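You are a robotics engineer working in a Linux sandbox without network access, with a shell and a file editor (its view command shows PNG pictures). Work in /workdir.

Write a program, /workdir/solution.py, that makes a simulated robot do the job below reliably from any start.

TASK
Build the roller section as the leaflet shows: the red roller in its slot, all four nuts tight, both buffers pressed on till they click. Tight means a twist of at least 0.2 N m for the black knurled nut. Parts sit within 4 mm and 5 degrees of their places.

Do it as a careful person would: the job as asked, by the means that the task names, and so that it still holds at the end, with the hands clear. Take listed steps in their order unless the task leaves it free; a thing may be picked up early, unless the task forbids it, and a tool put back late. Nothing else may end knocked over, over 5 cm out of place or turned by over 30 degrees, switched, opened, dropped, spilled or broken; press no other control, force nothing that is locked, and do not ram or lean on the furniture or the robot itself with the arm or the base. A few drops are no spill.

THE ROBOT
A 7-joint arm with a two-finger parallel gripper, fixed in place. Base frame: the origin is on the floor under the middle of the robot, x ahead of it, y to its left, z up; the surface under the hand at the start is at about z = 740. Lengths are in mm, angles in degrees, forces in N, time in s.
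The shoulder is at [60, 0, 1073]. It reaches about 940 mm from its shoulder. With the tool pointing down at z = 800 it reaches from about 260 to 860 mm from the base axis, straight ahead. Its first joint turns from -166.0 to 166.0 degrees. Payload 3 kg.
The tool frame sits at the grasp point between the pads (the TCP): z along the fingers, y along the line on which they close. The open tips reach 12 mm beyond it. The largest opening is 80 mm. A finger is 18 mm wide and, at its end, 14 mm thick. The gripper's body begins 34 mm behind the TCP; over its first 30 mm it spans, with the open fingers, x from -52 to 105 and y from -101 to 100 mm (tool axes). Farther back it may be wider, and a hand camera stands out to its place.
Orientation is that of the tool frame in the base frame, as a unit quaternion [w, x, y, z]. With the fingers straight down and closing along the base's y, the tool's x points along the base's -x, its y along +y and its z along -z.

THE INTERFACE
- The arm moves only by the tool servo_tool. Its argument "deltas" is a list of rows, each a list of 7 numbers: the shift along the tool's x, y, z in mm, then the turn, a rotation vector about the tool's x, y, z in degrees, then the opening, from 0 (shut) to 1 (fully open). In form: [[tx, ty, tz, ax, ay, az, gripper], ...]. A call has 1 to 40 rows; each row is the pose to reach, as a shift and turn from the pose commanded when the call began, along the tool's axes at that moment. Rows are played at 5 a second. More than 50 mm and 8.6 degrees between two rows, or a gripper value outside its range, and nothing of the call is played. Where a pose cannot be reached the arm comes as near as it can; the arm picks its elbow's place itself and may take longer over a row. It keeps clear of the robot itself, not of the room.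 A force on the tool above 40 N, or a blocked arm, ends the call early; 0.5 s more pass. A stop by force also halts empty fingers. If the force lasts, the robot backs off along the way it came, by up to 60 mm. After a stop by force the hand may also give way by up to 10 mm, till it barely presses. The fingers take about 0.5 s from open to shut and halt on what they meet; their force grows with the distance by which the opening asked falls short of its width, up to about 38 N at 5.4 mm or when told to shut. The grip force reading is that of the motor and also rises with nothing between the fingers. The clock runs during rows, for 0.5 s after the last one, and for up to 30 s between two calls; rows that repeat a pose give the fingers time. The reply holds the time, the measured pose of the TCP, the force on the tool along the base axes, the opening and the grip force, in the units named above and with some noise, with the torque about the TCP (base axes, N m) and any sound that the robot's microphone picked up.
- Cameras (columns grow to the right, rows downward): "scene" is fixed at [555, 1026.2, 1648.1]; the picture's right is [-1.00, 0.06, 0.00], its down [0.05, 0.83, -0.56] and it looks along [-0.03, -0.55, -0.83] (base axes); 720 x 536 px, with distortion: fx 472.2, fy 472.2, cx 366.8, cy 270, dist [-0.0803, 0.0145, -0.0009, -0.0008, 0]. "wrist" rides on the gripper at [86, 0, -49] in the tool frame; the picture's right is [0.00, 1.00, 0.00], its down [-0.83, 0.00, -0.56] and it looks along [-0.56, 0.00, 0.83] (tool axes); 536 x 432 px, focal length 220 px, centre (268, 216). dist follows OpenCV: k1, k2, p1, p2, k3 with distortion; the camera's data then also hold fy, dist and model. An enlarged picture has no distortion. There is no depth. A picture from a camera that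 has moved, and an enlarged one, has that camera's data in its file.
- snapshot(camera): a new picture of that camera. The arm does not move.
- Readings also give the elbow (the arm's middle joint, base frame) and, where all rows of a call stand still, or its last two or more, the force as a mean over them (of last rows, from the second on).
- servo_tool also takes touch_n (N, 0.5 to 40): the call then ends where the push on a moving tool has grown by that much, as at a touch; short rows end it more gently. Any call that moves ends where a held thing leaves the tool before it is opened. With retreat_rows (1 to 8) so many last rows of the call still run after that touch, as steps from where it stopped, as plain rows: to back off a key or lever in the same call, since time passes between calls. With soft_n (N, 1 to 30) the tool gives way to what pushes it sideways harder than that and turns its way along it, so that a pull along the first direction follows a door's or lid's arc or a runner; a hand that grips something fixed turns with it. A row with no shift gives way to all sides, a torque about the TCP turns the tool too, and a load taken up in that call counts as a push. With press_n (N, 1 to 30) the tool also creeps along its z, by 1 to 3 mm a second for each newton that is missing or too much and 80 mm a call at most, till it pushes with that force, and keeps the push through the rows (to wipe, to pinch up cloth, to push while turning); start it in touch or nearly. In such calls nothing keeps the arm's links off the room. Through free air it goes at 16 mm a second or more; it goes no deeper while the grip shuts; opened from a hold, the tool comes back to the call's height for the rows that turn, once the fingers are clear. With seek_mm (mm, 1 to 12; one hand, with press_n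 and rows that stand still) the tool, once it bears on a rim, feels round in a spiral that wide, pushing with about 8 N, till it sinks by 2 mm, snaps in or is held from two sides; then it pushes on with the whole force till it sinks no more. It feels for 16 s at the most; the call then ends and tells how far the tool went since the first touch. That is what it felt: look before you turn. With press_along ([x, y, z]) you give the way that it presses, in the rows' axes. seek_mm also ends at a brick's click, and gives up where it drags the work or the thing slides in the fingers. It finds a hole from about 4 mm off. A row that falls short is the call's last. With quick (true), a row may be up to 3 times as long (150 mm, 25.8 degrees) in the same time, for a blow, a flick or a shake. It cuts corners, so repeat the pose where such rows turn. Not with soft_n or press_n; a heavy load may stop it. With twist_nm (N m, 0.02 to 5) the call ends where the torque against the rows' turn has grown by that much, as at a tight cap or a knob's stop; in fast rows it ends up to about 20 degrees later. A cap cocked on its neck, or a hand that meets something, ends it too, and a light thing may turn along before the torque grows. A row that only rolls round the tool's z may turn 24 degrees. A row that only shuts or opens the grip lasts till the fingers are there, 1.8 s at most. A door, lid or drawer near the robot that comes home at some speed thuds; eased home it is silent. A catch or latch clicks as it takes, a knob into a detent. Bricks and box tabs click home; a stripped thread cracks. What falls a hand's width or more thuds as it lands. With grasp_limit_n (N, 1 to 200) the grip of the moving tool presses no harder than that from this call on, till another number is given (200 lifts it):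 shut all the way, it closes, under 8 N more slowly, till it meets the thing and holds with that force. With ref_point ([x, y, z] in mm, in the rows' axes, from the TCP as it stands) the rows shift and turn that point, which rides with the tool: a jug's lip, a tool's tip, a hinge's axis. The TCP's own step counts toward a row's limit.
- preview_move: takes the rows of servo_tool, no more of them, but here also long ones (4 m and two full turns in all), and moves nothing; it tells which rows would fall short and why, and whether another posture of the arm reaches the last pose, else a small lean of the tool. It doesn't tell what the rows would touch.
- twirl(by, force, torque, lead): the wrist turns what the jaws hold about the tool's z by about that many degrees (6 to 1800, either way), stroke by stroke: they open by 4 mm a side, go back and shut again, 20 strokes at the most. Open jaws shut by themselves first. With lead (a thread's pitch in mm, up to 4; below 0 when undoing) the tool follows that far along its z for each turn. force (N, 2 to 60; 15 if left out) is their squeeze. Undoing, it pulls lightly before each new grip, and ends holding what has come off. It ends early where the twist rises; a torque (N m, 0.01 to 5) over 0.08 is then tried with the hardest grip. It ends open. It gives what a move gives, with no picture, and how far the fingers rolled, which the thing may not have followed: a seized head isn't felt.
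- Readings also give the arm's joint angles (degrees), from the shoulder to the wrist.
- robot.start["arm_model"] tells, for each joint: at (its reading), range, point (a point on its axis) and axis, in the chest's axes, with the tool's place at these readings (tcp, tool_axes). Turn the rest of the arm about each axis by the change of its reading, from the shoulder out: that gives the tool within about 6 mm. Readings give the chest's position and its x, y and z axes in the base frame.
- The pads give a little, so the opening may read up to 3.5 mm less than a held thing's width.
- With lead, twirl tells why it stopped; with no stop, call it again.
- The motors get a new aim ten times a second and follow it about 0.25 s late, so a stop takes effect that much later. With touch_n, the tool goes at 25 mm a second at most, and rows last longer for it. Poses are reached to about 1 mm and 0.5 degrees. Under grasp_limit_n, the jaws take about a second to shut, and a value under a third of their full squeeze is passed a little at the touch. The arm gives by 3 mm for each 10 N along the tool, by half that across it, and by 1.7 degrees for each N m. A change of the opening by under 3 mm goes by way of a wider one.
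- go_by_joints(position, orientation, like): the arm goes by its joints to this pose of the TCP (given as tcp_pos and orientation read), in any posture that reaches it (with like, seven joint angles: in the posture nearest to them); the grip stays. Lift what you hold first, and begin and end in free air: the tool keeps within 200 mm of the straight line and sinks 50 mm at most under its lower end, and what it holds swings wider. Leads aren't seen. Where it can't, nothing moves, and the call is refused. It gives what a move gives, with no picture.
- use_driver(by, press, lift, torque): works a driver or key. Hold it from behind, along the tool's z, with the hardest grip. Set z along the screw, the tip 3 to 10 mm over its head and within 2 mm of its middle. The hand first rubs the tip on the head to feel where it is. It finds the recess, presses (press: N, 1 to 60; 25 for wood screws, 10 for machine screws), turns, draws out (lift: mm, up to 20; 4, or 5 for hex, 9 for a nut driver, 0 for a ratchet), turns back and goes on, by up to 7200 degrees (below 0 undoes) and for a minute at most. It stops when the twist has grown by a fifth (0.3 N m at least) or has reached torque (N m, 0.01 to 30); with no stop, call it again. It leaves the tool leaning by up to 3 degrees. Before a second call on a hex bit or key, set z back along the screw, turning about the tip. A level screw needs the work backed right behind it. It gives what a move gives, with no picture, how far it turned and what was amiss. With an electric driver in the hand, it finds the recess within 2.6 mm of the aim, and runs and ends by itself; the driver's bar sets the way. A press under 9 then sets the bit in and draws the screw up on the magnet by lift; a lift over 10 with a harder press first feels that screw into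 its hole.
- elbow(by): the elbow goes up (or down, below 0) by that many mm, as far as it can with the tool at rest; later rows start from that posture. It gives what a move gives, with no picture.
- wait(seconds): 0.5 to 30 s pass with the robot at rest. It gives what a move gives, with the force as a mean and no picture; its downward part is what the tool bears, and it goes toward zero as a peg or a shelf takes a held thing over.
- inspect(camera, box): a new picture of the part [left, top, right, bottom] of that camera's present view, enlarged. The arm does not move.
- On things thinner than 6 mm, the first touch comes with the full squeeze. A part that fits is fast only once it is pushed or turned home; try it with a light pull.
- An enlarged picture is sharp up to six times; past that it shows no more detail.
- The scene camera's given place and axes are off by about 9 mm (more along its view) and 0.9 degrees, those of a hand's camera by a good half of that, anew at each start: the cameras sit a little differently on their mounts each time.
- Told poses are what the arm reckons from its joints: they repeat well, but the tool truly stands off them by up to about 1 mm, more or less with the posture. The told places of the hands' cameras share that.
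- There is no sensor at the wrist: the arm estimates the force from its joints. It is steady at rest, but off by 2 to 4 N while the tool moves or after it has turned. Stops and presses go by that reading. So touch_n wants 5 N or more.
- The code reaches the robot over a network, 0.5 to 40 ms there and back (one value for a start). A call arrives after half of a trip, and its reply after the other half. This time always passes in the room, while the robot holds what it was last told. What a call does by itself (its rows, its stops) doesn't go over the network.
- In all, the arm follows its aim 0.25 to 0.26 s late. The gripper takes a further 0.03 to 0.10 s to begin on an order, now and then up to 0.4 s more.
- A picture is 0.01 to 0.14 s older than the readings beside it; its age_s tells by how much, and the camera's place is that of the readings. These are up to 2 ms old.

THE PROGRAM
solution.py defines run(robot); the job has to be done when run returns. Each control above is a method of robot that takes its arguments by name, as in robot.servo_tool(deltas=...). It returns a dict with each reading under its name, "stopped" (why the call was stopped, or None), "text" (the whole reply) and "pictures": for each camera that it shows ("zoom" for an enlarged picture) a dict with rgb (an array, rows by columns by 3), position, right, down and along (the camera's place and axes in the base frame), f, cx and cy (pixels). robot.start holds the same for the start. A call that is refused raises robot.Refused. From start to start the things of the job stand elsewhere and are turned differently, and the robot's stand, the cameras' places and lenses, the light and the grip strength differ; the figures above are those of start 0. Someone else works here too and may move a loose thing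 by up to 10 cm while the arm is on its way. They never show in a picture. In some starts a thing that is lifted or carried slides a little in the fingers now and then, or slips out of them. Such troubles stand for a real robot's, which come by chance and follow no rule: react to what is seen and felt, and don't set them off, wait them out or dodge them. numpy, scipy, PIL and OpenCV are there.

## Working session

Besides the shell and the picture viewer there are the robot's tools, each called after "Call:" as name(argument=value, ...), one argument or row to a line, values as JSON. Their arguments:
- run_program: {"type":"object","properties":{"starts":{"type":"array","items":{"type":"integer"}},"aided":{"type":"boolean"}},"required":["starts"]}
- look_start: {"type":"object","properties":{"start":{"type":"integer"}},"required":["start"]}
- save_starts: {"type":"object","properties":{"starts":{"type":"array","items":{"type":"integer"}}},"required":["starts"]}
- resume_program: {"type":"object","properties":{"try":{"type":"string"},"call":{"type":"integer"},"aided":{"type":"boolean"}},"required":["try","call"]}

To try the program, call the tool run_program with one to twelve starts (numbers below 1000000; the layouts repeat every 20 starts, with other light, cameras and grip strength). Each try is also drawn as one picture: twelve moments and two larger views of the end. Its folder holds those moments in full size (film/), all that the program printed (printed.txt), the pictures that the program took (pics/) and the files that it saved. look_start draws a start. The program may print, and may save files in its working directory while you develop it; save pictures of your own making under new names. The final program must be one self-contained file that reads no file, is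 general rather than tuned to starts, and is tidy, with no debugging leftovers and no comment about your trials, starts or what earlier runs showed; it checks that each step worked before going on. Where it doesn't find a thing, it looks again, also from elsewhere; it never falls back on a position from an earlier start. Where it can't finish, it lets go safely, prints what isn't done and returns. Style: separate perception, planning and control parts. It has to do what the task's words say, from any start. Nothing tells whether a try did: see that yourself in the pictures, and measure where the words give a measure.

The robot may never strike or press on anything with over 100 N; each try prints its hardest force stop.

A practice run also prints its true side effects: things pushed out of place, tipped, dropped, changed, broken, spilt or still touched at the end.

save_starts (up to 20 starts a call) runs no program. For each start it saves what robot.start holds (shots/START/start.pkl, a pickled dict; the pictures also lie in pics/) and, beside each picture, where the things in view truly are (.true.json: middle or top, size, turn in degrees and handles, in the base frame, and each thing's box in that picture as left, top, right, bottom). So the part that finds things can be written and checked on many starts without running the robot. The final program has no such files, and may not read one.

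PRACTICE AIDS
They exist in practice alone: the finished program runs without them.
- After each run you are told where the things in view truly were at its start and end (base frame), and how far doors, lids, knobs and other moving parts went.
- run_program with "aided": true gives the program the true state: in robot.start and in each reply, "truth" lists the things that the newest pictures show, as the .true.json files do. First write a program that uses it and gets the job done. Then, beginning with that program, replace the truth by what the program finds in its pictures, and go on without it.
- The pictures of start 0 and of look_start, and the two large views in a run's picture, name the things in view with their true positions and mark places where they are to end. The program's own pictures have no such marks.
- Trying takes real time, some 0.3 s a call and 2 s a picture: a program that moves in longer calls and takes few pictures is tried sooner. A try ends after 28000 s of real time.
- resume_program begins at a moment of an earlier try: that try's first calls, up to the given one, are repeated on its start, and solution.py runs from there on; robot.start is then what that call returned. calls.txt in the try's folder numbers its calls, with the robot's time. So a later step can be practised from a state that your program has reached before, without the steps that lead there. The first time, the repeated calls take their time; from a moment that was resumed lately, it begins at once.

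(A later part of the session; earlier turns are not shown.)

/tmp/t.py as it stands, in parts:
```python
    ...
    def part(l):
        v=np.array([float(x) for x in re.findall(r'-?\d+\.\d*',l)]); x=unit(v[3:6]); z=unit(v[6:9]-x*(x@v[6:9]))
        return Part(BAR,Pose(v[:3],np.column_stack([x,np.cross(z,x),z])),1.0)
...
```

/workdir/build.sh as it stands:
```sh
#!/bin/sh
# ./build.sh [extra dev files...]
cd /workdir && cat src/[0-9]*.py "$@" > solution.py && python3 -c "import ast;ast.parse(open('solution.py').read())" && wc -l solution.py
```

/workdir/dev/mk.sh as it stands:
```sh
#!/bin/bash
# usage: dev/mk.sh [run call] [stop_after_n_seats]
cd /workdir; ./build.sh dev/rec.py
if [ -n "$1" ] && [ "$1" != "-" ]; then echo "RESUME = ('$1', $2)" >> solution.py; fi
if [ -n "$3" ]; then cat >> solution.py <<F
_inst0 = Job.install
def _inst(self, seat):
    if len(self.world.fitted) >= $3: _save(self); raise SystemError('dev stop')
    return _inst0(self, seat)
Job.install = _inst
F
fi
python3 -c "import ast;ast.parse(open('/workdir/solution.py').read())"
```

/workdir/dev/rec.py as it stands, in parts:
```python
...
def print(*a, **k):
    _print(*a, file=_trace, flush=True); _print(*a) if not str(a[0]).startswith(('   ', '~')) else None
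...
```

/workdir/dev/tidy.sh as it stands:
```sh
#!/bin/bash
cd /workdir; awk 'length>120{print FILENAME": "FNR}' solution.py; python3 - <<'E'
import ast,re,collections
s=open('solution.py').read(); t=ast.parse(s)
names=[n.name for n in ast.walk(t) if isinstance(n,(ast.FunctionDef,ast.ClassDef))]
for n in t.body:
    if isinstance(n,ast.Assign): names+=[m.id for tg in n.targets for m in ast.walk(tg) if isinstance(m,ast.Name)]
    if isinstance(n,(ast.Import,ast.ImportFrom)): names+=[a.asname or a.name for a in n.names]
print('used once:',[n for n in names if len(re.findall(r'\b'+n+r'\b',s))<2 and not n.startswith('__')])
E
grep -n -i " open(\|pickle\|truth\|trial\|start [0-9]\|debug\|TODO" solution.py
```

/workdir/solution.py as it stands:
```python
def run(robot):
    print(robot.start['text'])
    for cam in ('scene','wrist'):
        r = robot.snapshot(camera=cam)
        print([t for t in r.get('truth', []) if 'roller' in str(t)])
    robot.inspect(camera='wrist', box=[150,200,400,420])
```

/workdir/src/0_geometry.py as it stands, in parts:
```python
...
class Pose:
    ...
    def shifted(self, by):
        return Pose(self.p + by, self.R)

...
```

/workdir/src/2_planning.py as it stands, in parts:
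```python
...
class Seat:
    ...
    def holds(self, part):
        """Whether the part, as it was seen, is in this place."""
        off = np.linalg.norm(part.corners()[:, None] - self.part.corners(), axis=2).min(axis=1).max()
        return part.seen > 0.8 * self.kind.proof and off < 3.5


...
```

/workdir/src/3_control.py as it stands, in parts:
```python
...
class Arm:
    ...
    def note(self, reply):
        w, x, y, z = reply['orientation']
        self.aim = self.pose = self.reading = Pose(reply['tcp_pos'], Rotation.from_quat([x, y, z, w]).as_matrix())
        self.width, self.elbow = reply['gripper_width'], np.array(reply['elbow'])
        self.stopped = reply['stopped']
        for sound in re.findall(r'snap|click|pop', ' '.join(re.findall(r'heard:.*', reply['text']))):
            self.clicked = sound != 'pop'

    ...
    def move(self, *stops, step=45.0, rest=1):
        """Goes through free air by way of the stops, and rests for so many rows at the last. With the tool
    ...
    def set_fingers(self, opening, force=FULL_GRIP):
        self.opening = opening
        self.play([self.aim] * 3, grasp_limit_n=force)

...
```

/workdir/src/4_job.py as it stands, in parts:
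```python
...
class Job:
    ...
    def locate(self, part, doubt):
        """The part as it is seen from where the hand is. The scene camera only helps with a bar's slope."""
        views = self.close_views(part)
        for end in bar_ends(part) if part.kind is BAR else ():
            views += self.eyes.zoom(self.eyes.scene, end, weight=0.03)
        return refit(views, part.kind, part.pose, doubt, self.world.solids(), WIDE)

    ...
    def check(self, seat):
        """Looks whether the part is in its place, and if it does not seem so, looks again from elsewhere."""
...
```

```bash
cd /workdir && dev/mk.sh 068_start227 29 && cat >> solution.py <<'E'
def _build(self):
    arm = self.arm
    arm.robot = self.eyes.robot = REC
    arm.note(REC.start); arm.opening = 0
    seat = self.seats[0]
    found = self.locate(seat.part, (2, 2, 3))
    print(found.pose.p, seat.part.pose.p, found.seen, seat.kind.proof, seat.holds(found))
    arm.set_fingers(80)
    arm.move(arm.pose.shifted(Z * 20), arm.pose.shifted(Z * 60), step=15)
    self.check(seat)
    print('checked')
Job.build = _build
E
```

```text
2068 solution.py
```

Call:
resume_program(
  try="067_start227",
  call=46,
)

```text
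start 227: the program ran to its end; ended at 95 s after 5 calls; force stops 0; side effects: none; picture: runs/070_start227/film.png
truly, at the start (base frame, mm): grey drum roller middle [555.0, -428.0, 770.0], turned 90.0 degrees; grey drum roller middle [555.0, -292.0, 770.0], turned 90.0 degrees; grey drum roller middle [705.0, -464.0, 770.0], turned 90.0 degrees; red brake roller middle [555.0, -360.0, 770.0], turned 90.0 degrees; grey drum roller middle [705.0, -396.0, 770.0], turned 90.0 degrees; blue keeper bar middle [589.0, -9.0, 758.0], turned 90.0 degrees; blue keeper bar middle [513.0, 21.0, 744.0], turned 91.0 degrees; black knurled nut middle [728.0, 214.0, 753.0], turned 95.0 degrees; black knurled nut middle [745.0, 260.0, 753.0], turned 90.0 degrees; yellow end buffer middle [759.0, 325.0, 768.0], turned 90.0 degrees; black knurled nut middle [685.0, 204.0, 753.0], turned 90.0 degrees; black knurled nut middle [685.0, 260.0, 753.0], turned 90.0 degrees; yellow end buffer middle [698.0, 306.0, 768.0], turned 112.0 degrees; leaflet middle [388.0, -67.0, 873.0], turned 90.0 degrees
truly, at the end (base frame, mm): grey drum roller middle [555.0, -428.0, 770.0], turned 90.0 degrees; grey drum roller middle [555.0, -292.0, 770.0], turned 90.0 degrees; grey drum roller middle [705.0, -464.0, 770.0], turned 90.0 degrees; red brake roller middle [555.0, -360.0, 770.0], turned 90.0 degrees; grey drum roller middle [705.0, 43.0, 782.0], turned 90.0 degrees; blue keeper bar middle [589.0, -9.0, 758.0], turned 90.0 degrees; blue keeper bar middle [513.0, 21.0, 744.0], turned 91.0 degrees; black knurled nut middle [728.0, 214.0, 753.0], turned 95.0 degrees; black knurled nut middle [745.0, 260.0, 753.0], turned 90.0 degrees; yellow end buffer middle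 [759.0, 325.0, 768.0], turned 90.0 degrees; black knurled nut middle [685.0, 204.0, 753.0], turned 90.0 degrees; black knurled nut middle [685.0, 260.0, 753.0], turned 90.0 degrees; yellow end buffer middle [698.0, 306.0, 768.0], turned 112.0 degrees; leaflet middle [388.0, -67.0, 873.0], turned 90.0 degrees
[705.95  43.23 782.78] [705.46  42.8  781.92] 0.8943089430894309 0.45 True
checked
The roller section is built.
real time 3.7946856021881104
```

```bash
cd /workdir && ./build.sh && dev/tidy.sh; tail -12 solution.py; cp solution.py backup/solution_071.py; cp -r src backup/src_071
```

```text
1963 solution.py
used once: []
            self.arm.feel(self.arm.pose.shifted(Z * 100), 10, 25)


def run(robot):
    job = Job(robot)
    try:
        job.build()
        print('The roller section is built.')
    except job.troubles as trouble:
        print(f'Stopped: {trouble}. Not done: {", ".join(seat.name for seat in job.pending()) or "everything"}.')
    finally:
        job.withdraw()
```

Call:
run_program(
  starts=[247,240,241,242,243,244,245,246,248,249,250,254],
)

```text
start 247: the program ran to its end; ended at 1251 s after 740 calls; force stops 0; side effects: none; picture: runs/071_start247/film.png
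truly, at the start (base frame, mm): grey drum roller middle [555.0, -428.0, 770.0], turned 90.0 degrees; grey drum roller middle [555.0, -292.0, 770.0], turned 90.0 degrees; grey drum roller middle [705.0, -464.0, 770.0], turned 90.0 degrees; red brake roller middle [555.0, -360.0, 770.0], turned 90.0 degrees; grey drum roller middle [705.0, -396.0, 770.0], turned 90.0 degrees; blue keeper bar middle [589.0, -9.0, 758.0], turned 90.0 degrees; blue keeper bar middle [513.0, 21.0, 744.0], turned 91.0 degrees; black knurled nut middle [728.0, 214.0, 753.0], turned 95.0 degrees; black knurled nut middle [745.0, 260.0, 753.0], turned 90.0 degrees; yellow end buffer middle [759.0, 325.0, 768.0], turned 90.0 degrees; black knurled nut middle [685.0, 204.0, 753.0], turned 90.0 degrees; black knurled nut middle [685.0, 260.0, 753.0], turned 90.0 degrees; yellow end buffer middle [698.0, 306.0, 768.0], turned 112.0 degrees; leaflet middle [388.0, -67.0, 873.0], turned 90.0 degrees
truly, at the end (base frame, mm): grey drum roller middle [706.0, -213.0, 782.0], turned 90.0 degrees; grey drum roller middle [706.0, -149.0, 782.0], turned 90.0 degrees; grey drum roller middle [706.0, -85.0, 782.0], turned 90.0 degrees; red brake roller middle [706.0, -21.0, 782.0], turned 90.0 degrees; grey drum roller middle [706.0, 43.0, 782.0], turned 90.0 degrees; blue keeper bar middle [751.0, -85.0, 790.0], turned 90.0 degrees; blue keeper bar middle [660.0, -85.0, 790.0], turned 90.0 degrees; black knurled nut middle [750.0, 101.0, 800.0], turned 71.0 degrees; black knurled nut middle [750.0, -271.0, 800.0], turned 66.0 degrees; yellow end buffer middle [724.0, 128.0, 810.0], turned 90.0 degrees; black knurled nut middle [660.0, -271.0, 800.0], turned 66.0 degrees; black knurled nut middle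 [660.0, 101.0, 800.0], turned 66.0 degrees; yellow end buffer middle [686.0, 128.0, 810.0], turned 72.0 degrees; leaflet middle [388.0, -67.0, 873.0], turned 90.0 degrees
roller 1: the part slipped out of the fingers
The roller section is built.

start 240: the program ran to its end; ended at 1316 s after 828 calls; force stops 0; side effects: none; picture: runs/071_start240/film.png
truly, at the start (base frame, mm): grey drum roller middle [695.0, 90.0, 770.0], turned 135.0 degrees; grey drum roller middle [599.0, 186.0, 770.0], turned 135.0 degrees; grey drum roller middle [827.0, 170.0, 770.0], turned 135.0 degrees; red brake roller middle [647.0, 138.0, 770.0], turned 135.0 degrees; grey drum roller middle [779.0, 218.0, 770.0], turned 135.0 degrees; blue keeper bar middle [430.0, 416.0, 758.0], turned 135.0 degrees; blue keeper bar middle [386.0, 376.0, 758.0], turned 132.0 degrees; black knurled nut middle [383.0, 671.0, 753.0], turned 135.0 degrees; black knurled nut middle [343.0, 711.0, 753.0], turned 135.0 degrees; yellow end buffer middle [286.0, 739.0, 768.0], turned 131.0 degrees; black knurled nut middle [343.0, 612.0, 753.0], turned 138.0 degrees; black knurled nut middle [313.0, 652.0, 753.0], turned 143.0 degrees; yellow end buffer middle [261.0, 706.0, 768.0], turned 130.0 degrees; leaflet middle [296.0, 268.0, 873.0], turned 135.0 degrees
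truly, at the end (base frame, mm): grey drum roller middle [650.0, 349.0, 782.0], turned 135.0 degrees; grey drum roller middle [604.0, 394.0, 782.0], turned 135.0 degrees; grey drum roller middle [560.0, 439.0, 782.0], turned 135.0 degrees; red brake roller middle [514.0, 485.0, 782.0], turned 135.0 degrees; grey drum roller middle [469.0, 530.0, 782.0], turned 135.0 degrees; blue keeper bar middle [591.0, 471.0, 790.0], turned 135.0 degrees; blue keeper bar middle [527.0, 406.0, 790.0], turned 135.0 degrees; black knurled nut middle [722.0, 339.0, 800.0], turned 113.0 degrees; black knurled nut middle [459.0, 602.0, 800.0], turned 114.0 degrees; yellow end buffer middle [422.0, 602.0, 810.0], turned 131.0 degrees; black knurled nut middle [658.0, 275.0, 800.0], turned 118.0 degrees; black knurled nut middle [395.0, 538.0, 800.0], turned 119.0 degrees; yellow end buffer middle [395.0, 576.0, 810.0], turned 174.0 degrees; leaflet middle [296.0, 268.0, 873.0], turned 135.0 degrees
The roller section is built.

start 241: the program ran to its end; ended at 1192 s after 715 calls; force stops 0; side effects: none; picture: runs/071_start241/film.png
truly, at the start (base frame, mm): grey drum roller middle [555.0, -428.0, 770.0], turned 90.0 degrees; grey drum roller middle [555.0, -292.0, 770.0], turned 90.0 degrees; grey drum roller middle [705.0, -464.0, 770.0], turned 90.0 degrees; red brake roller middle [555.0, -360.0, 770.0], turned 90.0 degrees; grey drum roller middle [705.0, -396.0, 770.0], turned 90.0 degrees; blue keeper bar middle [591.0, 23.0, 758.0], turned 87.0 degrees; blue keeper bar middle [535.0, 29.0, 758.0], turned 88.0 degrees; black knurled nut middle [754.0, 217.0, 753.0], turned 85.0 degrees; black knurled nut middle [729.0, 274.0, 753.0],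 turned 95.0 degrees; yellow end buffer middle [758.0, 325.0, 768.0], turned 81.0 degrees; black knurled nut middle [702.0, 206.0, 753.0], turned 91.0 degrees; black knurled nut middle [685.0, 260.0, 753.0], turned 90.0 degrees; yellow end buffer middle [692.0, 330.0, 768.0], turned 83.0 degrees; leaflet middle [392.0, -70.0, 873.0], turned 89.0 degrees
truly, at the end (base frame, mm): grey drum roller middle [706.0, -213.0, 782.0], turned 90.0 degrees; grey drum roller middle [706.0, -149.0, 782.0], turned 90.0 degrees; grey drum roller middle [706.0, -85.0, 782.0], turned 90.0 degrees; red brake roller middle [706.0, -21.0, 782.0], turned 90.0 degrees; grey drum roller middle [706.0, 43.0, 782.0], turned 90.0 degrees; blue keeper bar middle [751.0, -85.0, 790.0], turned 90.0 degrees; blue keeper bar middle [659.0, -84.0, 790.0], turned 90.0 degrees; black knurled nut middle [750.0, -271.0, 800.0], turned 65.0 degrees; black knurled nut middle [750.0, 101.0, 800.0], turned 74.0 degrees; yellow end buffer middle [724.0, 128.0, 810.0], turned 81.0 degrees; black knurled nut middle [660.0, -271.0, 800.0], turned 55.0 degrees; black knurled nut middle [660.0, 101.0, 800.0], turned 69.0 degrees; yellow end buffer middle [686.0, 128.0, 810.0], turned 128.0 degrees; leaflet middle [392.0, -70.0, 873.0], turned 89.0 degrees
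The roller section is built.

start 242: the program ran to its end; ended at 1209 s after 716 calls; force stops 0; side effects: none; picture: runs/071_start242/film.png
truly, at the start (base frame, mm): grey drum roller middle [695.0, 90.0, 770.0], turned 135.0 degrees; grey drum roller middle [599.0, 186.0, 770.0], turned 135.0 degrees; grey drum roller middle [827.0, 170.0, 770.0], turned 135.0 degrees; red brake roller middle [647.0, 138.0, 770.0], turned 135.0 degrees; grey drum roller middle [779.0, 218.0, 770.0], turned 135.0 degrees; blue keeper bar middle [427.0, 415.0, 758.0], turned 130.0 degrees; blue keeper bar middle [393.0, 379.0, 758.0], turned 135.0 degrees; black knurled nut middle [381.0, 650.0, 753.0], turned 132.0 degrees; black knurled nut middle [355.0, 690.0, 753.0], turned 141.0 degrees; yellow end buffer middle [304.0, 748.0, 768.0], turned 134.0 degrees; black knurled nut middle [340.0, 629.0, 753.0], turned 135.0 degrees; black knurled nut middle [301.0, 668.0, 753.0], turned 135.0 degrees; yellow end buffer middle [253.0, 695.0, 768.0], turned 133.0 degrees; leaflet middle [333.0, 219.0, 873.0], turned 133.0 degrees
truly, at the end (base frame, mm): grey drum roller middle [650.0, 348.0, 782.0], turned 135.0 degrees; grey drum roller middle [604.0, 394.0, 782.0], turned 135.0 degrees; grey drum roller middle [560.0, 439.0, 782.0], turned 135.0 degrees; red brake roller middle [514.0, 484.0, 782.0], turned 135.0 degrees; grey drum roller middle [469.0, 530.0, 782.0], turned 135.0 degrees; blue keeper bar middle [591.0, 471.0, 790.0], turned 135.0 degrees; blue keeper bar middle [527.0, 405.0, 790.0], turned 135.0 degrees; black knurled nut middle [722.0, 339.0, 800.0], turned 106.0 degrees; black knurled nut middle [459.0, 602.0, 800.0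], turned 124.0 degrees; yellow end buffer middle [422.0, 602.0, 810.0], turned 134.0 degrees; black knurled nut middle [658.0, 275.0, 800.0], turned 129.0 degrees; black knurled nut middle [395.0, 538.0, 800.0], turned 118.0 degrees; yellow end buffer middle [395.0, 576.0, 810.0], turned 87.0 degrees; leaflet middle [333.0, 219.0, 873.0], turned 133.0 degrees
roller 2: the part slipped out of the fingers
The roller section is built.

start 243: the program ran to its end; ended at 1237 s after 743 calls; force stops 0; side effects: none; picture: runs/071_start243/film.png
truly, at the start (base frame, mm): grey drum roller middle [695.0, 90.0, 770.0], turned 135.0 degrees; grey drum roller middle [599.0, 186.0, 770.0], turned 135.0 degrees; grey drum roller middle [827.0, 170.0, 770.0], turned 135.0 degrees; red brake roller middle [647.0, 138.0, 770.0], turned 135.0 degrees; grey drum roller middle [779.0, 218.0, 770.0], turned 135.0 degrees; blue keeper bar middle [436.0, 429.0, 758.0], turned 135.0 degrees; blue keeper bar middle [387.0, 369.0, 758.0], turned 135.0 degrees; black knurled nut middle [383.0, 671.0, 753.0], turned 135.0 degrees; black knurled nut middle [359.0, 709.0, 753.0], turned 135.0 degrees; yellow end buffer middle [320.0, 747.0, 768.0], turned 132.0 degrees; black knurled nut middle [337.0, 612.0, 753.0], turned 137.0 degrees; black knurled nut middle [294.0, 684.0, 753.0], turned 136.0 degrees; yellow end buffer middle [272.0, 730.0, 768.0], turned 131.0 degrees; leaflet middle [297.0, 271.0, 873.0], turned 134.0 degrees
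truly, at the end (base frame, mm): grey drum roller middle [649.0, 349.0, 782.0], turned 135.0 degrees; grey drum roller middle [604.0, 394.0, 782.0], turned 135.0 degrees; grey drum roller middle [559.0, 440.0, 782.0], turned 135.0 degrees; red brake roller middle [514.0, 484.0, 782.0], turned 135.0 degrees; grey drum roller middle [469.0, 530.0, 782.0], turned 135.0 degrees; blue keeper bar middle [592.0, 470.0, 790.0], turned 135.0 degrees; blue keeper bar middle [527.0, 405.0, 790.0], turned 135.0 degrees; black knurled nut middle [722.0, 339.0, 800.0], turned 111.0 degrees; black knurled nut middle [459.0, 602.0, 800.0], turned 112.0 degrees; yellow end buffer middle [421.0, 602.0, 810.0], turned 132.0 degrees; black knurled nut middle [658.0, 275.0, 800.0], turned 113.0 degrees; black knurled nut middle [395.0, 538.0, 800.0], turned 113.0 degrees; yellow end buffer middle [395.0, 576.0, 810.0], turned 175.0 degrees; leaflet middle [297.0, 271.0, 873.0], turned 134.0 degrees
The roller section is built.

start 244: the program ran to its end; ended at 1492 s after 831 calls; force stops 0; side effects: none; picture: runs/071_start244/film.png
truly, at the start (base frame, mm): grey drum roller middle [695.0, 90.0, 770.0], turned 135.0 degrees; grey drum roller middle [599.0, 186.0, 770.0], turned 135.0 degrees; grey drum roller middle [827.0, 170.0, 770.0], turned 135.0 degrees; red brake roller middle [647.0, 138.0, 770.0], turned 135.0 degrees; grey drum roller middle [779.0, 218.0, 770.0], turned 135.0 degrees; blue keeper bar middle [417.0, 445.0, 758.0], turned 132.0 degrees; blue keeper bar middle [361.0, 390.0, 758.0], turned 132.0 degrees; black knurled nut middle [383.0, 671.0, 753.0], turned 135.0 degrees; black knurled nut middle [341.0, 695.0, 753.0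], turned 124.0 degrees; yellow end buffer middle [321.0, 748.0, 768.0], turned 138.0 degrees; black knurled nut middle [355.0, 623.0, 753.0], turned 135.0 degrees; black knurled nut middle [301.0, 668.0, 753.0], turned 135.0 degrees; yellow end buffer middle [273.0, 717.0, 768.0], turned 136.0 degrees; leaflet middle [340.0, 220.0, 873.0], turned 135.0 degrees
truly, at the end (base frame, mm): grey drum roller middle [650.0, 348.0, 782.0], turned 135.0 degrees; grey drum roller middle [605.0, 394.0, 782.0], turned 135.0 degrees; grey drum roller middle [559.0, 439.0, 782.0], turned 135.0 degrees; red brake roller middle [514.0, 484.0, 782.0], turned 135.0 degrees; grey drum roller middle [469.0, 530.0, 782.0], turned 135.0 degrees; blue keeper bar middle [591.0, 471.0, 790.0], turned 135.0 degrees; blue keeper bar middle [527.0, 406.0, 790.0], turned 135.0 degrees; black knurled nut middle [722.0, 339.0, 800.0], turned 115.0 degrees; black knurled nut middle [459.0, 602.0, 800.0], turned 107.0 degrees; yellow end buffer middle [422.0, 602.0, 810.0], turned 138.0 degrees; black knurled nut middle [658.0, 275.0, 800.0], turned 114.0 degrees; black knurled nut middle [395.0, 538.0, 800.0], turned 115.0 degrees; yellow end buffer middle [395.0, 576.0, 810.0], turned -179.0 degrees; leaflet middle [340.0, 220.0, 873.0], turned 135.0 degrees
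roller 5: the grey roller is not where it was
bar 2: the part slipped out of the fingers
bar 2: the keeper bar is not where it was
nut 2: the part slipped out of the fingers
buffer 2: the buffer is not where it was
The roller section is built.

start 245: the program ran to its end; ended at 1175 s after 714 calls; force stops 0; side effects: none; picture: runs/071_start245/film.png
truly, at the start (base frame, mm): grey drum roller middle [695.0, 90.0, 770.0], turned 135.0 degrees; grey drum roller middle [599.0, 186.0, 770.0], turned 135.0 degrees; grey drum roller middle [827.0, 170.0, 770.0], turned 135.0 degrees; red brake roller middle [647.0, 138.0, 770.0], turned 135.0 degrees; grey drum roller middle [779.0, 218.0, 770.0], turned 135.0 degrees; blue keeper bar middle [436.0, 417.0, 758.0], turned 138.0 degrees; blue keeper bar middle [393.0, 373.0, 758.0], turned 135.0 degrees; black knurled nut middle [383.0, 671.0, 753.0], turned 135.0 degrees; black knurled nut middle [337.0, 727.0, 753.0], turned 131.0 degrees; yellow end buffer middle [289.0, 743.0, 768.0], turned 131.0 degrees; black knurled nut middle [340.0, 629.0, 753.0], turned 135.0 degrees; black knurled nut middle [301.0, 668.0, 753.0], turned 135.0 degrees; yellow end buffer middle [274.0, 700.0, 768.0], turned 139.0 degrees; leaflet middle [340.0, 220.0, 873.0], turned 135.0 degrees
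truly, at the end (base frame, mm): grey drum roller middle [650.0, 349.0, 782.0], turned 135.0 degrees; grey drum roller middle [605.0, 394.0, 782.0], turned 135.0 degrees; grey drum roller middle [560.0, 439.0, 782.0], turned 135.0 degrees; red brake roller middle [514.0, 484.0, 782.0], turned 135.0 degrees; grey drum roller middle [469.0, 529.0, 782.0], turned 135.0 degrees; blue keeper bar middle [591.0, 471.0, 790.0], turned 135.0 degrees; blue keeper bar middle [527.0, 406.0, 790.0], turned 135.0 degrees; black knurled nut middle [722.0, 339.0, 800.0], turned 117.0 degrees; black knurled nut middle [459.0, 602.0, 800.0], turned 115.0 degrees; yellow end buffer middle [422.0, 602.0, 810.0], turned 131.0 degrees; black knurled nut middle [658.0, 275.0, 800.0], turned 119.0 degrees; black knurled nut middle [395.0, 538.0, 800.0], turned 118.0 degrees; yellow end buffer middle [395.0, 576.0, 810.0], turned -176.0 degrees; leaflet middle [340.0, 220.0, 873.0], turned 135.0 degrees
The roller section is built.

start 246: the program ran to its end; ended at 1241 s after 755 calls; force stops 0; side effects: none; picture: runs/071_start246/film.png
truly, at the start (base frame, mm): grey drum roller middle [695.0, 90.0, 770.0], turned 135.0 degrees; grey drum roller middle [599.0, 186.0, 770.0], turned 135.0 degrees; grey drum roller middle [827.0, 170.0, 770.0], turned 135.0 degrees; red brake roller middle [647.0, 138.0, 770.0], turned 135.0 degrees; grey drum roller middle [779.0, 218.0, 770.0], turned 135.0 degrees; blue keeper bar middle [430.0, 416.0, 758.0], turned 135.0 degrees; blue keeper bar middle [391.0, 378.0, 758.0], turned 135.0 degrees; black knurled nut middle [386.0, 687.0, 753.0], turned 133.0 degrees; black knurled nut middle [332.0, 723.0, 753.0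], turned 133.0 degrees; yellow end buffer middle [290.0, 757.0, 768.0], turned 135.0 degrees; black knurled nut middle [357.0, 629.0, 753.0], turned 130.0 degrees; black knurled nut middle [314.0, 651.0, 753.0], turned 145.0 degrees; yellow end buffer middle [258.0, 693.0, 768.0], turned 149.0 degrees; leaflet middle [304.0, 253.0, 873.0], turned 137.0 degrees
truly, at the end (base frame, mm): grey drum roller middle [650.0, 349.0, 782.0], turned 135.0 degrees; grey drum roller middle [605.0, 394.0, 782.0], turned 135.0 degrees; grey drum roller middle [560.0, 439.0, 782.0], turned 135.0 degrees; red brake roller middle [514.0, 484.0, 782.0], turned 135.0 degrees; grey drum roller middle [469.0, 529.0, 782.0], turned 135.0 degrees; blue keeper bar middle [591.0, 471.0, 790.0], turned 135.0 degrees; blue keeper bar middle [527.0, 406.0, 790.0], turned 135.0 degrees; black knurled nut middle [722.0, 339.0, 800.0], turned 110.0 degrees; black knurled nut middle [459.0, 602.0, 800.0], turned 111.0 degrees; yellow end buffer middle [421.0, 602.0, 810.0], turned 134.0 degrees; black knurled nut middle [658.0, 275.0, 800.0], turned 97.0 degrees; black knurled nut middle [395.0, 538.0, 800.0], turned 122.0 degrees; yellow end buffer middle [395.0, 576.0, 810.0], turned -169.0 degrees; leaflet middle [304.0, 253.0, 873.0], turned 137.0 degrees
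The roller section is built.

start 248: the program ran to its end; ended at 1250 s after 762 calls; force stops 0; side effects: none; picture: runs/071_start248/film.png
truly, at the start (base frame, mm): grey drum roller middle [695.0, 90.0, 770.0], turned 135.0 degrees; grey drum roller middle [599.0, 186.0, 770.0], turned 135.0 degrees; grey drum roller middle [827.0, 170.0, 770.0], turned 135.0 degrees; red brake roller middle [647.0, 138.0, 770.0], turned 135.0 degrees; grey drum roller middle [779.0, 218.0, 770.0], turned 135.0 degrees; blue keeper bar middle [422.0, 417.0, 758.0], turned 132.0 degrees; blue keeper bar middle [392.0, 369.0, 758.0], turned 136.0 degrees; black knurled nut middle [368.0, 661.0, 753.0], turned 129.0 degrees; black knurled nut middle [343.0, 711.0, 753.0], turned 135.0 degrees; yellow end buffer middle [297.0, 729.0, 768.0], turned 138.0 degrees; black knurled nut middle [336.0, 613.0, 753.0], turned 129.0 degrees; black knurled nut middle [315.0, 679.0, 753.0], turned 137.0 degrees; yellow end buffer middle [261.0, 708.0, 768.0], turned 135.0 degrees
truly, at the end (base frame, mm): grey drum roller middle [650.0, 349.0, 782.0], turned 135.0 degrees; grey drum roller middle [605.0, 394.0, 782.0], turned 135.0 degrees; grey drum roller middle [559.0, 439.0, 782.0], turned -45.0 degrees; red brake roller middle [514.0, 484.0, 782.0], turned 135.0 degrees; grey drum roller middle [469.0, 529.0, 782.0], turned 135.0 degrees; blue keeper bar middle [591.0, 471.0, 790.0], turned 135.0 degrees; blue keeper bar middle [527.0, 406.0, 790.0], turned 135.0 degrees; black knurled nut middle [459.0, 602.0, 800.0], turned 110.0 degrees; black knurled nut middle [722.0, 339.0, 800.0], turned 115.0 degrees; yellow end buffer middle [422.0, 602.0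, 810.0], turned 140.0 degrees; black knurled nut middle [395.0, 538.0, 800.0], turned 141.0 degrees; black knurled nut middle [658.0, 275.0, 800.0], turned 118.0 degrees; yellow end buffer middle [395.0, 576.0, 810.0], turned 90.0 degrees; leaflet middle [297.0, 258.0, 873.0], turned 134.0 degrees
roller 3: the part slipped out of the fingers
nut 3: the nut is not where it was
The roller section is built.

start 249: the program ran to its end; ended at 1133 s after 716 calls; force stops 0; side effects: none; picture: runs/071_start249/film.png
truly, at the start (base frame, mm): grey drum roller middle [695.0, 90.0, 770.0], turned 135.0 degrees; grey drum roller middle [599.0, 186.0, 770.0], turned 135.0 degrees; grey drum roller middle [827.0, 170.0, 770.0], turned 135.0 degrees; red brake roller middle [647.0, 138.0, 770.0], turned 135.0 degrees; grey drum roller middle [779.0, 218.0, 770.0], turned 135.0 degrees; blue keeper bar middle [435.0, 417.0, 758.0], turned 133.0 degrees; blue keeper bar middle [401.0, 382.0, 758.0], turned 136.0 degrees; black knurled nut middle [375.0, 657.0, 753.0], turned 131.0 degrees; black knurled nut middle [337.0, 695.0, 753.0], turned 143.0 degrees; yellow end buffer middle [286.0, 753.0, 768.0], turned 142.0 degrees; black knurled nut middle [340.0, 612.0, 753.0], turned 129.0 degrees; black knurled nut middle [301.0, 668.0, 753.0], turned 135.0 degrees; yellow end buffer middle [275.0, 700.0, 768.0], turned 139.0 degrees; leaflet middle [340.0, 220.0, 873.0], turned 135.0 degrees
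truly, at the end (base frame, mm): grey drum roller middle [650.0, 349.0, 782.0], turned 135.0 degrees; grey drum roller middle [605.0, 394.0, 782.0], turned 135.0 degrees; grey drum roller middle [560.0, 439.0, 782.0], turned 135.0 degrees; red brake roller middle [514.0, 485.0, 782.0], turned 135.0 degrees; grey drum roller middle [469.0, 530.0, 782.0], turned 135.0 degrees; blue keeper bar middle [591.0, 471.0, 790.0], turned 135.0 degrees; blue keeper bar middle [526.0, 407.0, 790.0], turned 135.0 degrees; black knurled nut middle [722.0, 339.0, 800.0], turned 109.0 degrees; black knurled nut middle [459.0, 602.0, 800.0], turned 121.0 degrees; yellow end buffer middle [422.0, 602.0, 810.0], turned 142.0 degrees; black knurled nut middle [658.0, 275.0, 800.0], turned 109.0 degrees; black knurled nut middle [395.0, 538.0, 800.0], turned 116.0 degrees; yellow end buffer middle [395.0, 576.0, 810.0], turned -179.0 degrees; leaflet middle [340.0, 220.0, 873.0], turned 135.0 degrees
The roller section is built.

start 250: the program ran to its end; ended at 1168 s after 699 calls; force stops 0; side effects: none; picture: runs/071_start250/film.png
truly, at the start (base frame, mm): grey drum roller middle [695.0, 90.0, 770.0], turned 135.0 degrees; grey drum roller middle [599.0, 186.0, 770.0], turned 135.0 degrees; grey drum roller middle [827.0, 170.0, 770.0], turned 135.0 degrees; red brake roller middle [647.0, 138.0, 770.0], turned 135.0 degrees; grey drum roller middle [779.0, 218.0, 770.0], turned 135.0 degrees; blue keeper bar middle [436.0, 414.0, 758.0], turned 138.0 degrees; blue keeper bar middle [395.0, 370.0, 758.0], turned 135.0 degrees; black knurled nut middle [367.0, 664.0, 753.0], turned 139.0 degrees; black knurled nut middle [319.0, 716.0, 753.0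], turned 153.0 degrees; yellow end buffer middle [288.0, 751.0, 768.0], turned 133.0 degrees; black knurled nut middle [340.0, 629.0, 753.0], turned 135.0 degrees; black knurled nut middle [301.0, 668.0, 753.0], turned 135.0 degrees; yellow end buffer middle [259.0, 706.0, 768.0], turned 137.0 degrees; leaflet middle [313.0, 254.0, 873.0], turned 132.0 degrees
truly, at the end (base frame, mm): grey drum roller middle [650.0, 349.0, 782.0], turned 135.0 degrees; grey drum roller middle [604.0, 394.0, 782.0], turned 135.0 degrees; grey drum roller middle [559.0, 439.0, 782.0], turned 135.0 degrees; red brake roller middle [514.0, 484.0, 782.0], turned 135.0 degrees; grey drum roller middle [469.0, 530.0, 782.0], turned 135.0 degrees; blue keeper bar middle [591.0, 472.0, 790.0], turned 135.0 degrees; blue keeper bar middle [526.0, 406.0, 790.0], turned 135.0 degrees; black knurled nut middle [722.0, 339.0, 800.0], turned 120.0 degrees; black knurled nut middle [459.0, 602.0, 800.0], turned 135.0 degrees; yellow end buffer middle [421.0, 602.0, 810.0], turned 136.0 degrees; black knurled nut middle [658.0, 275.0, 800.0], turned 117.0 degrees; black knurled nut middle [395.0, 538.0, 800.0], turned 116.0 degrees; yellow end buffer middle [395.0, 576.0, 810.0], turned 88.0 degrees; leaflet middle [313.0, 254.0, 873.0], turned 132.0 degrees
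The roller section is built.

start 254: the program ran to its end; ended at 1272 s after 772 calls; force stops 0; side effects: none; picture: runs/071_start254/film.png
truly, at the start (base frame, mm): grey drum roller middle [555.0, -428.0, 770.0], turned 90.0 degrees; grey drum roller middle [555.0, -292.0, 770.0], turned 90.0 degrees; grey drum roller middle [705.0, -464.0, 770.0], turned 90.0 degrees; red brake roller middle [555.0, -360.0, 770.0], turned 90.0 degrees; grey drum roller middle [705.0, -396.0, 770.0], turned 90.0 degrees; blue keeper bar middle [598.0, -10.0, 758.0], turned 90.0 degrees; blue keeper bar middle [551.0, -4.0, 758.0], turned 91.0 degrees; black knurled nut middle [732.0, 216.0, 753.0], turned 88.0 degrees; black knurled nut middle [745.0, 260.0, 753.0], turned 90.0 degrees; yellow end buffer middle [725.0, 303.0, 768.0], turned 90.0 degrees; black knurled nut middle [673.0, 218.0, 753.0], turned 86.0 degrees; black knurled nut middle [685.0, 260.0, 753.0], turned 90.0 degrees; yellow end buffer middle [670.0, 301.0, 768.0], turned 93.0 degrees
truly, at the end (base frame, mm): grey drum roller middle [706.0, -213.0, 782.0], turned 90.0 degrees; grey drum roller middle [706.0, -149.0, 782.0], turned 90.0 degrees; grey drum roller middle [706.0, -85.0, 782.0], turned 90.0 degrees; red brake roller middle [706.0, -21.0, 782.0], turned 90.0 degrees; grey drum roller middle [706.0, 43.0, 782.0], turned 90.0 degrees; blue keeper bar middle [751.0, -85.0, 790.0], turned 90.0 degrees; blue keeper bar middle [660.0, -85.0, 790.0], turned 90.0 degrees; black knurled nut middle [750.0, 101.0, 800.0], turned 69.0 degrees; black knurled nut middle [750.0, -271.0, 800.0], turned 71.0 degrees; yellow end buffer middle [724.0, 128.0, 810.0], turned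 89.0 degrees; black knurled nut middle [660.0, -271.0, 800.0], turned 67.0 degrees; black knurled nut middle [660.0, 101.0, 800.0], turned 70.0 degrees; yellow end buffer middle [686.0, 128.0, 810.0], turned 138.0 degrees; leaflet middle [396.0, -85.0, 873.0], turned 90.0 degrees
roller 4: the part slipped out of the fingers
roller 4: the part slipped out of the fingers
buffer 1: the buffer is not where it was
The roller section is built.
```

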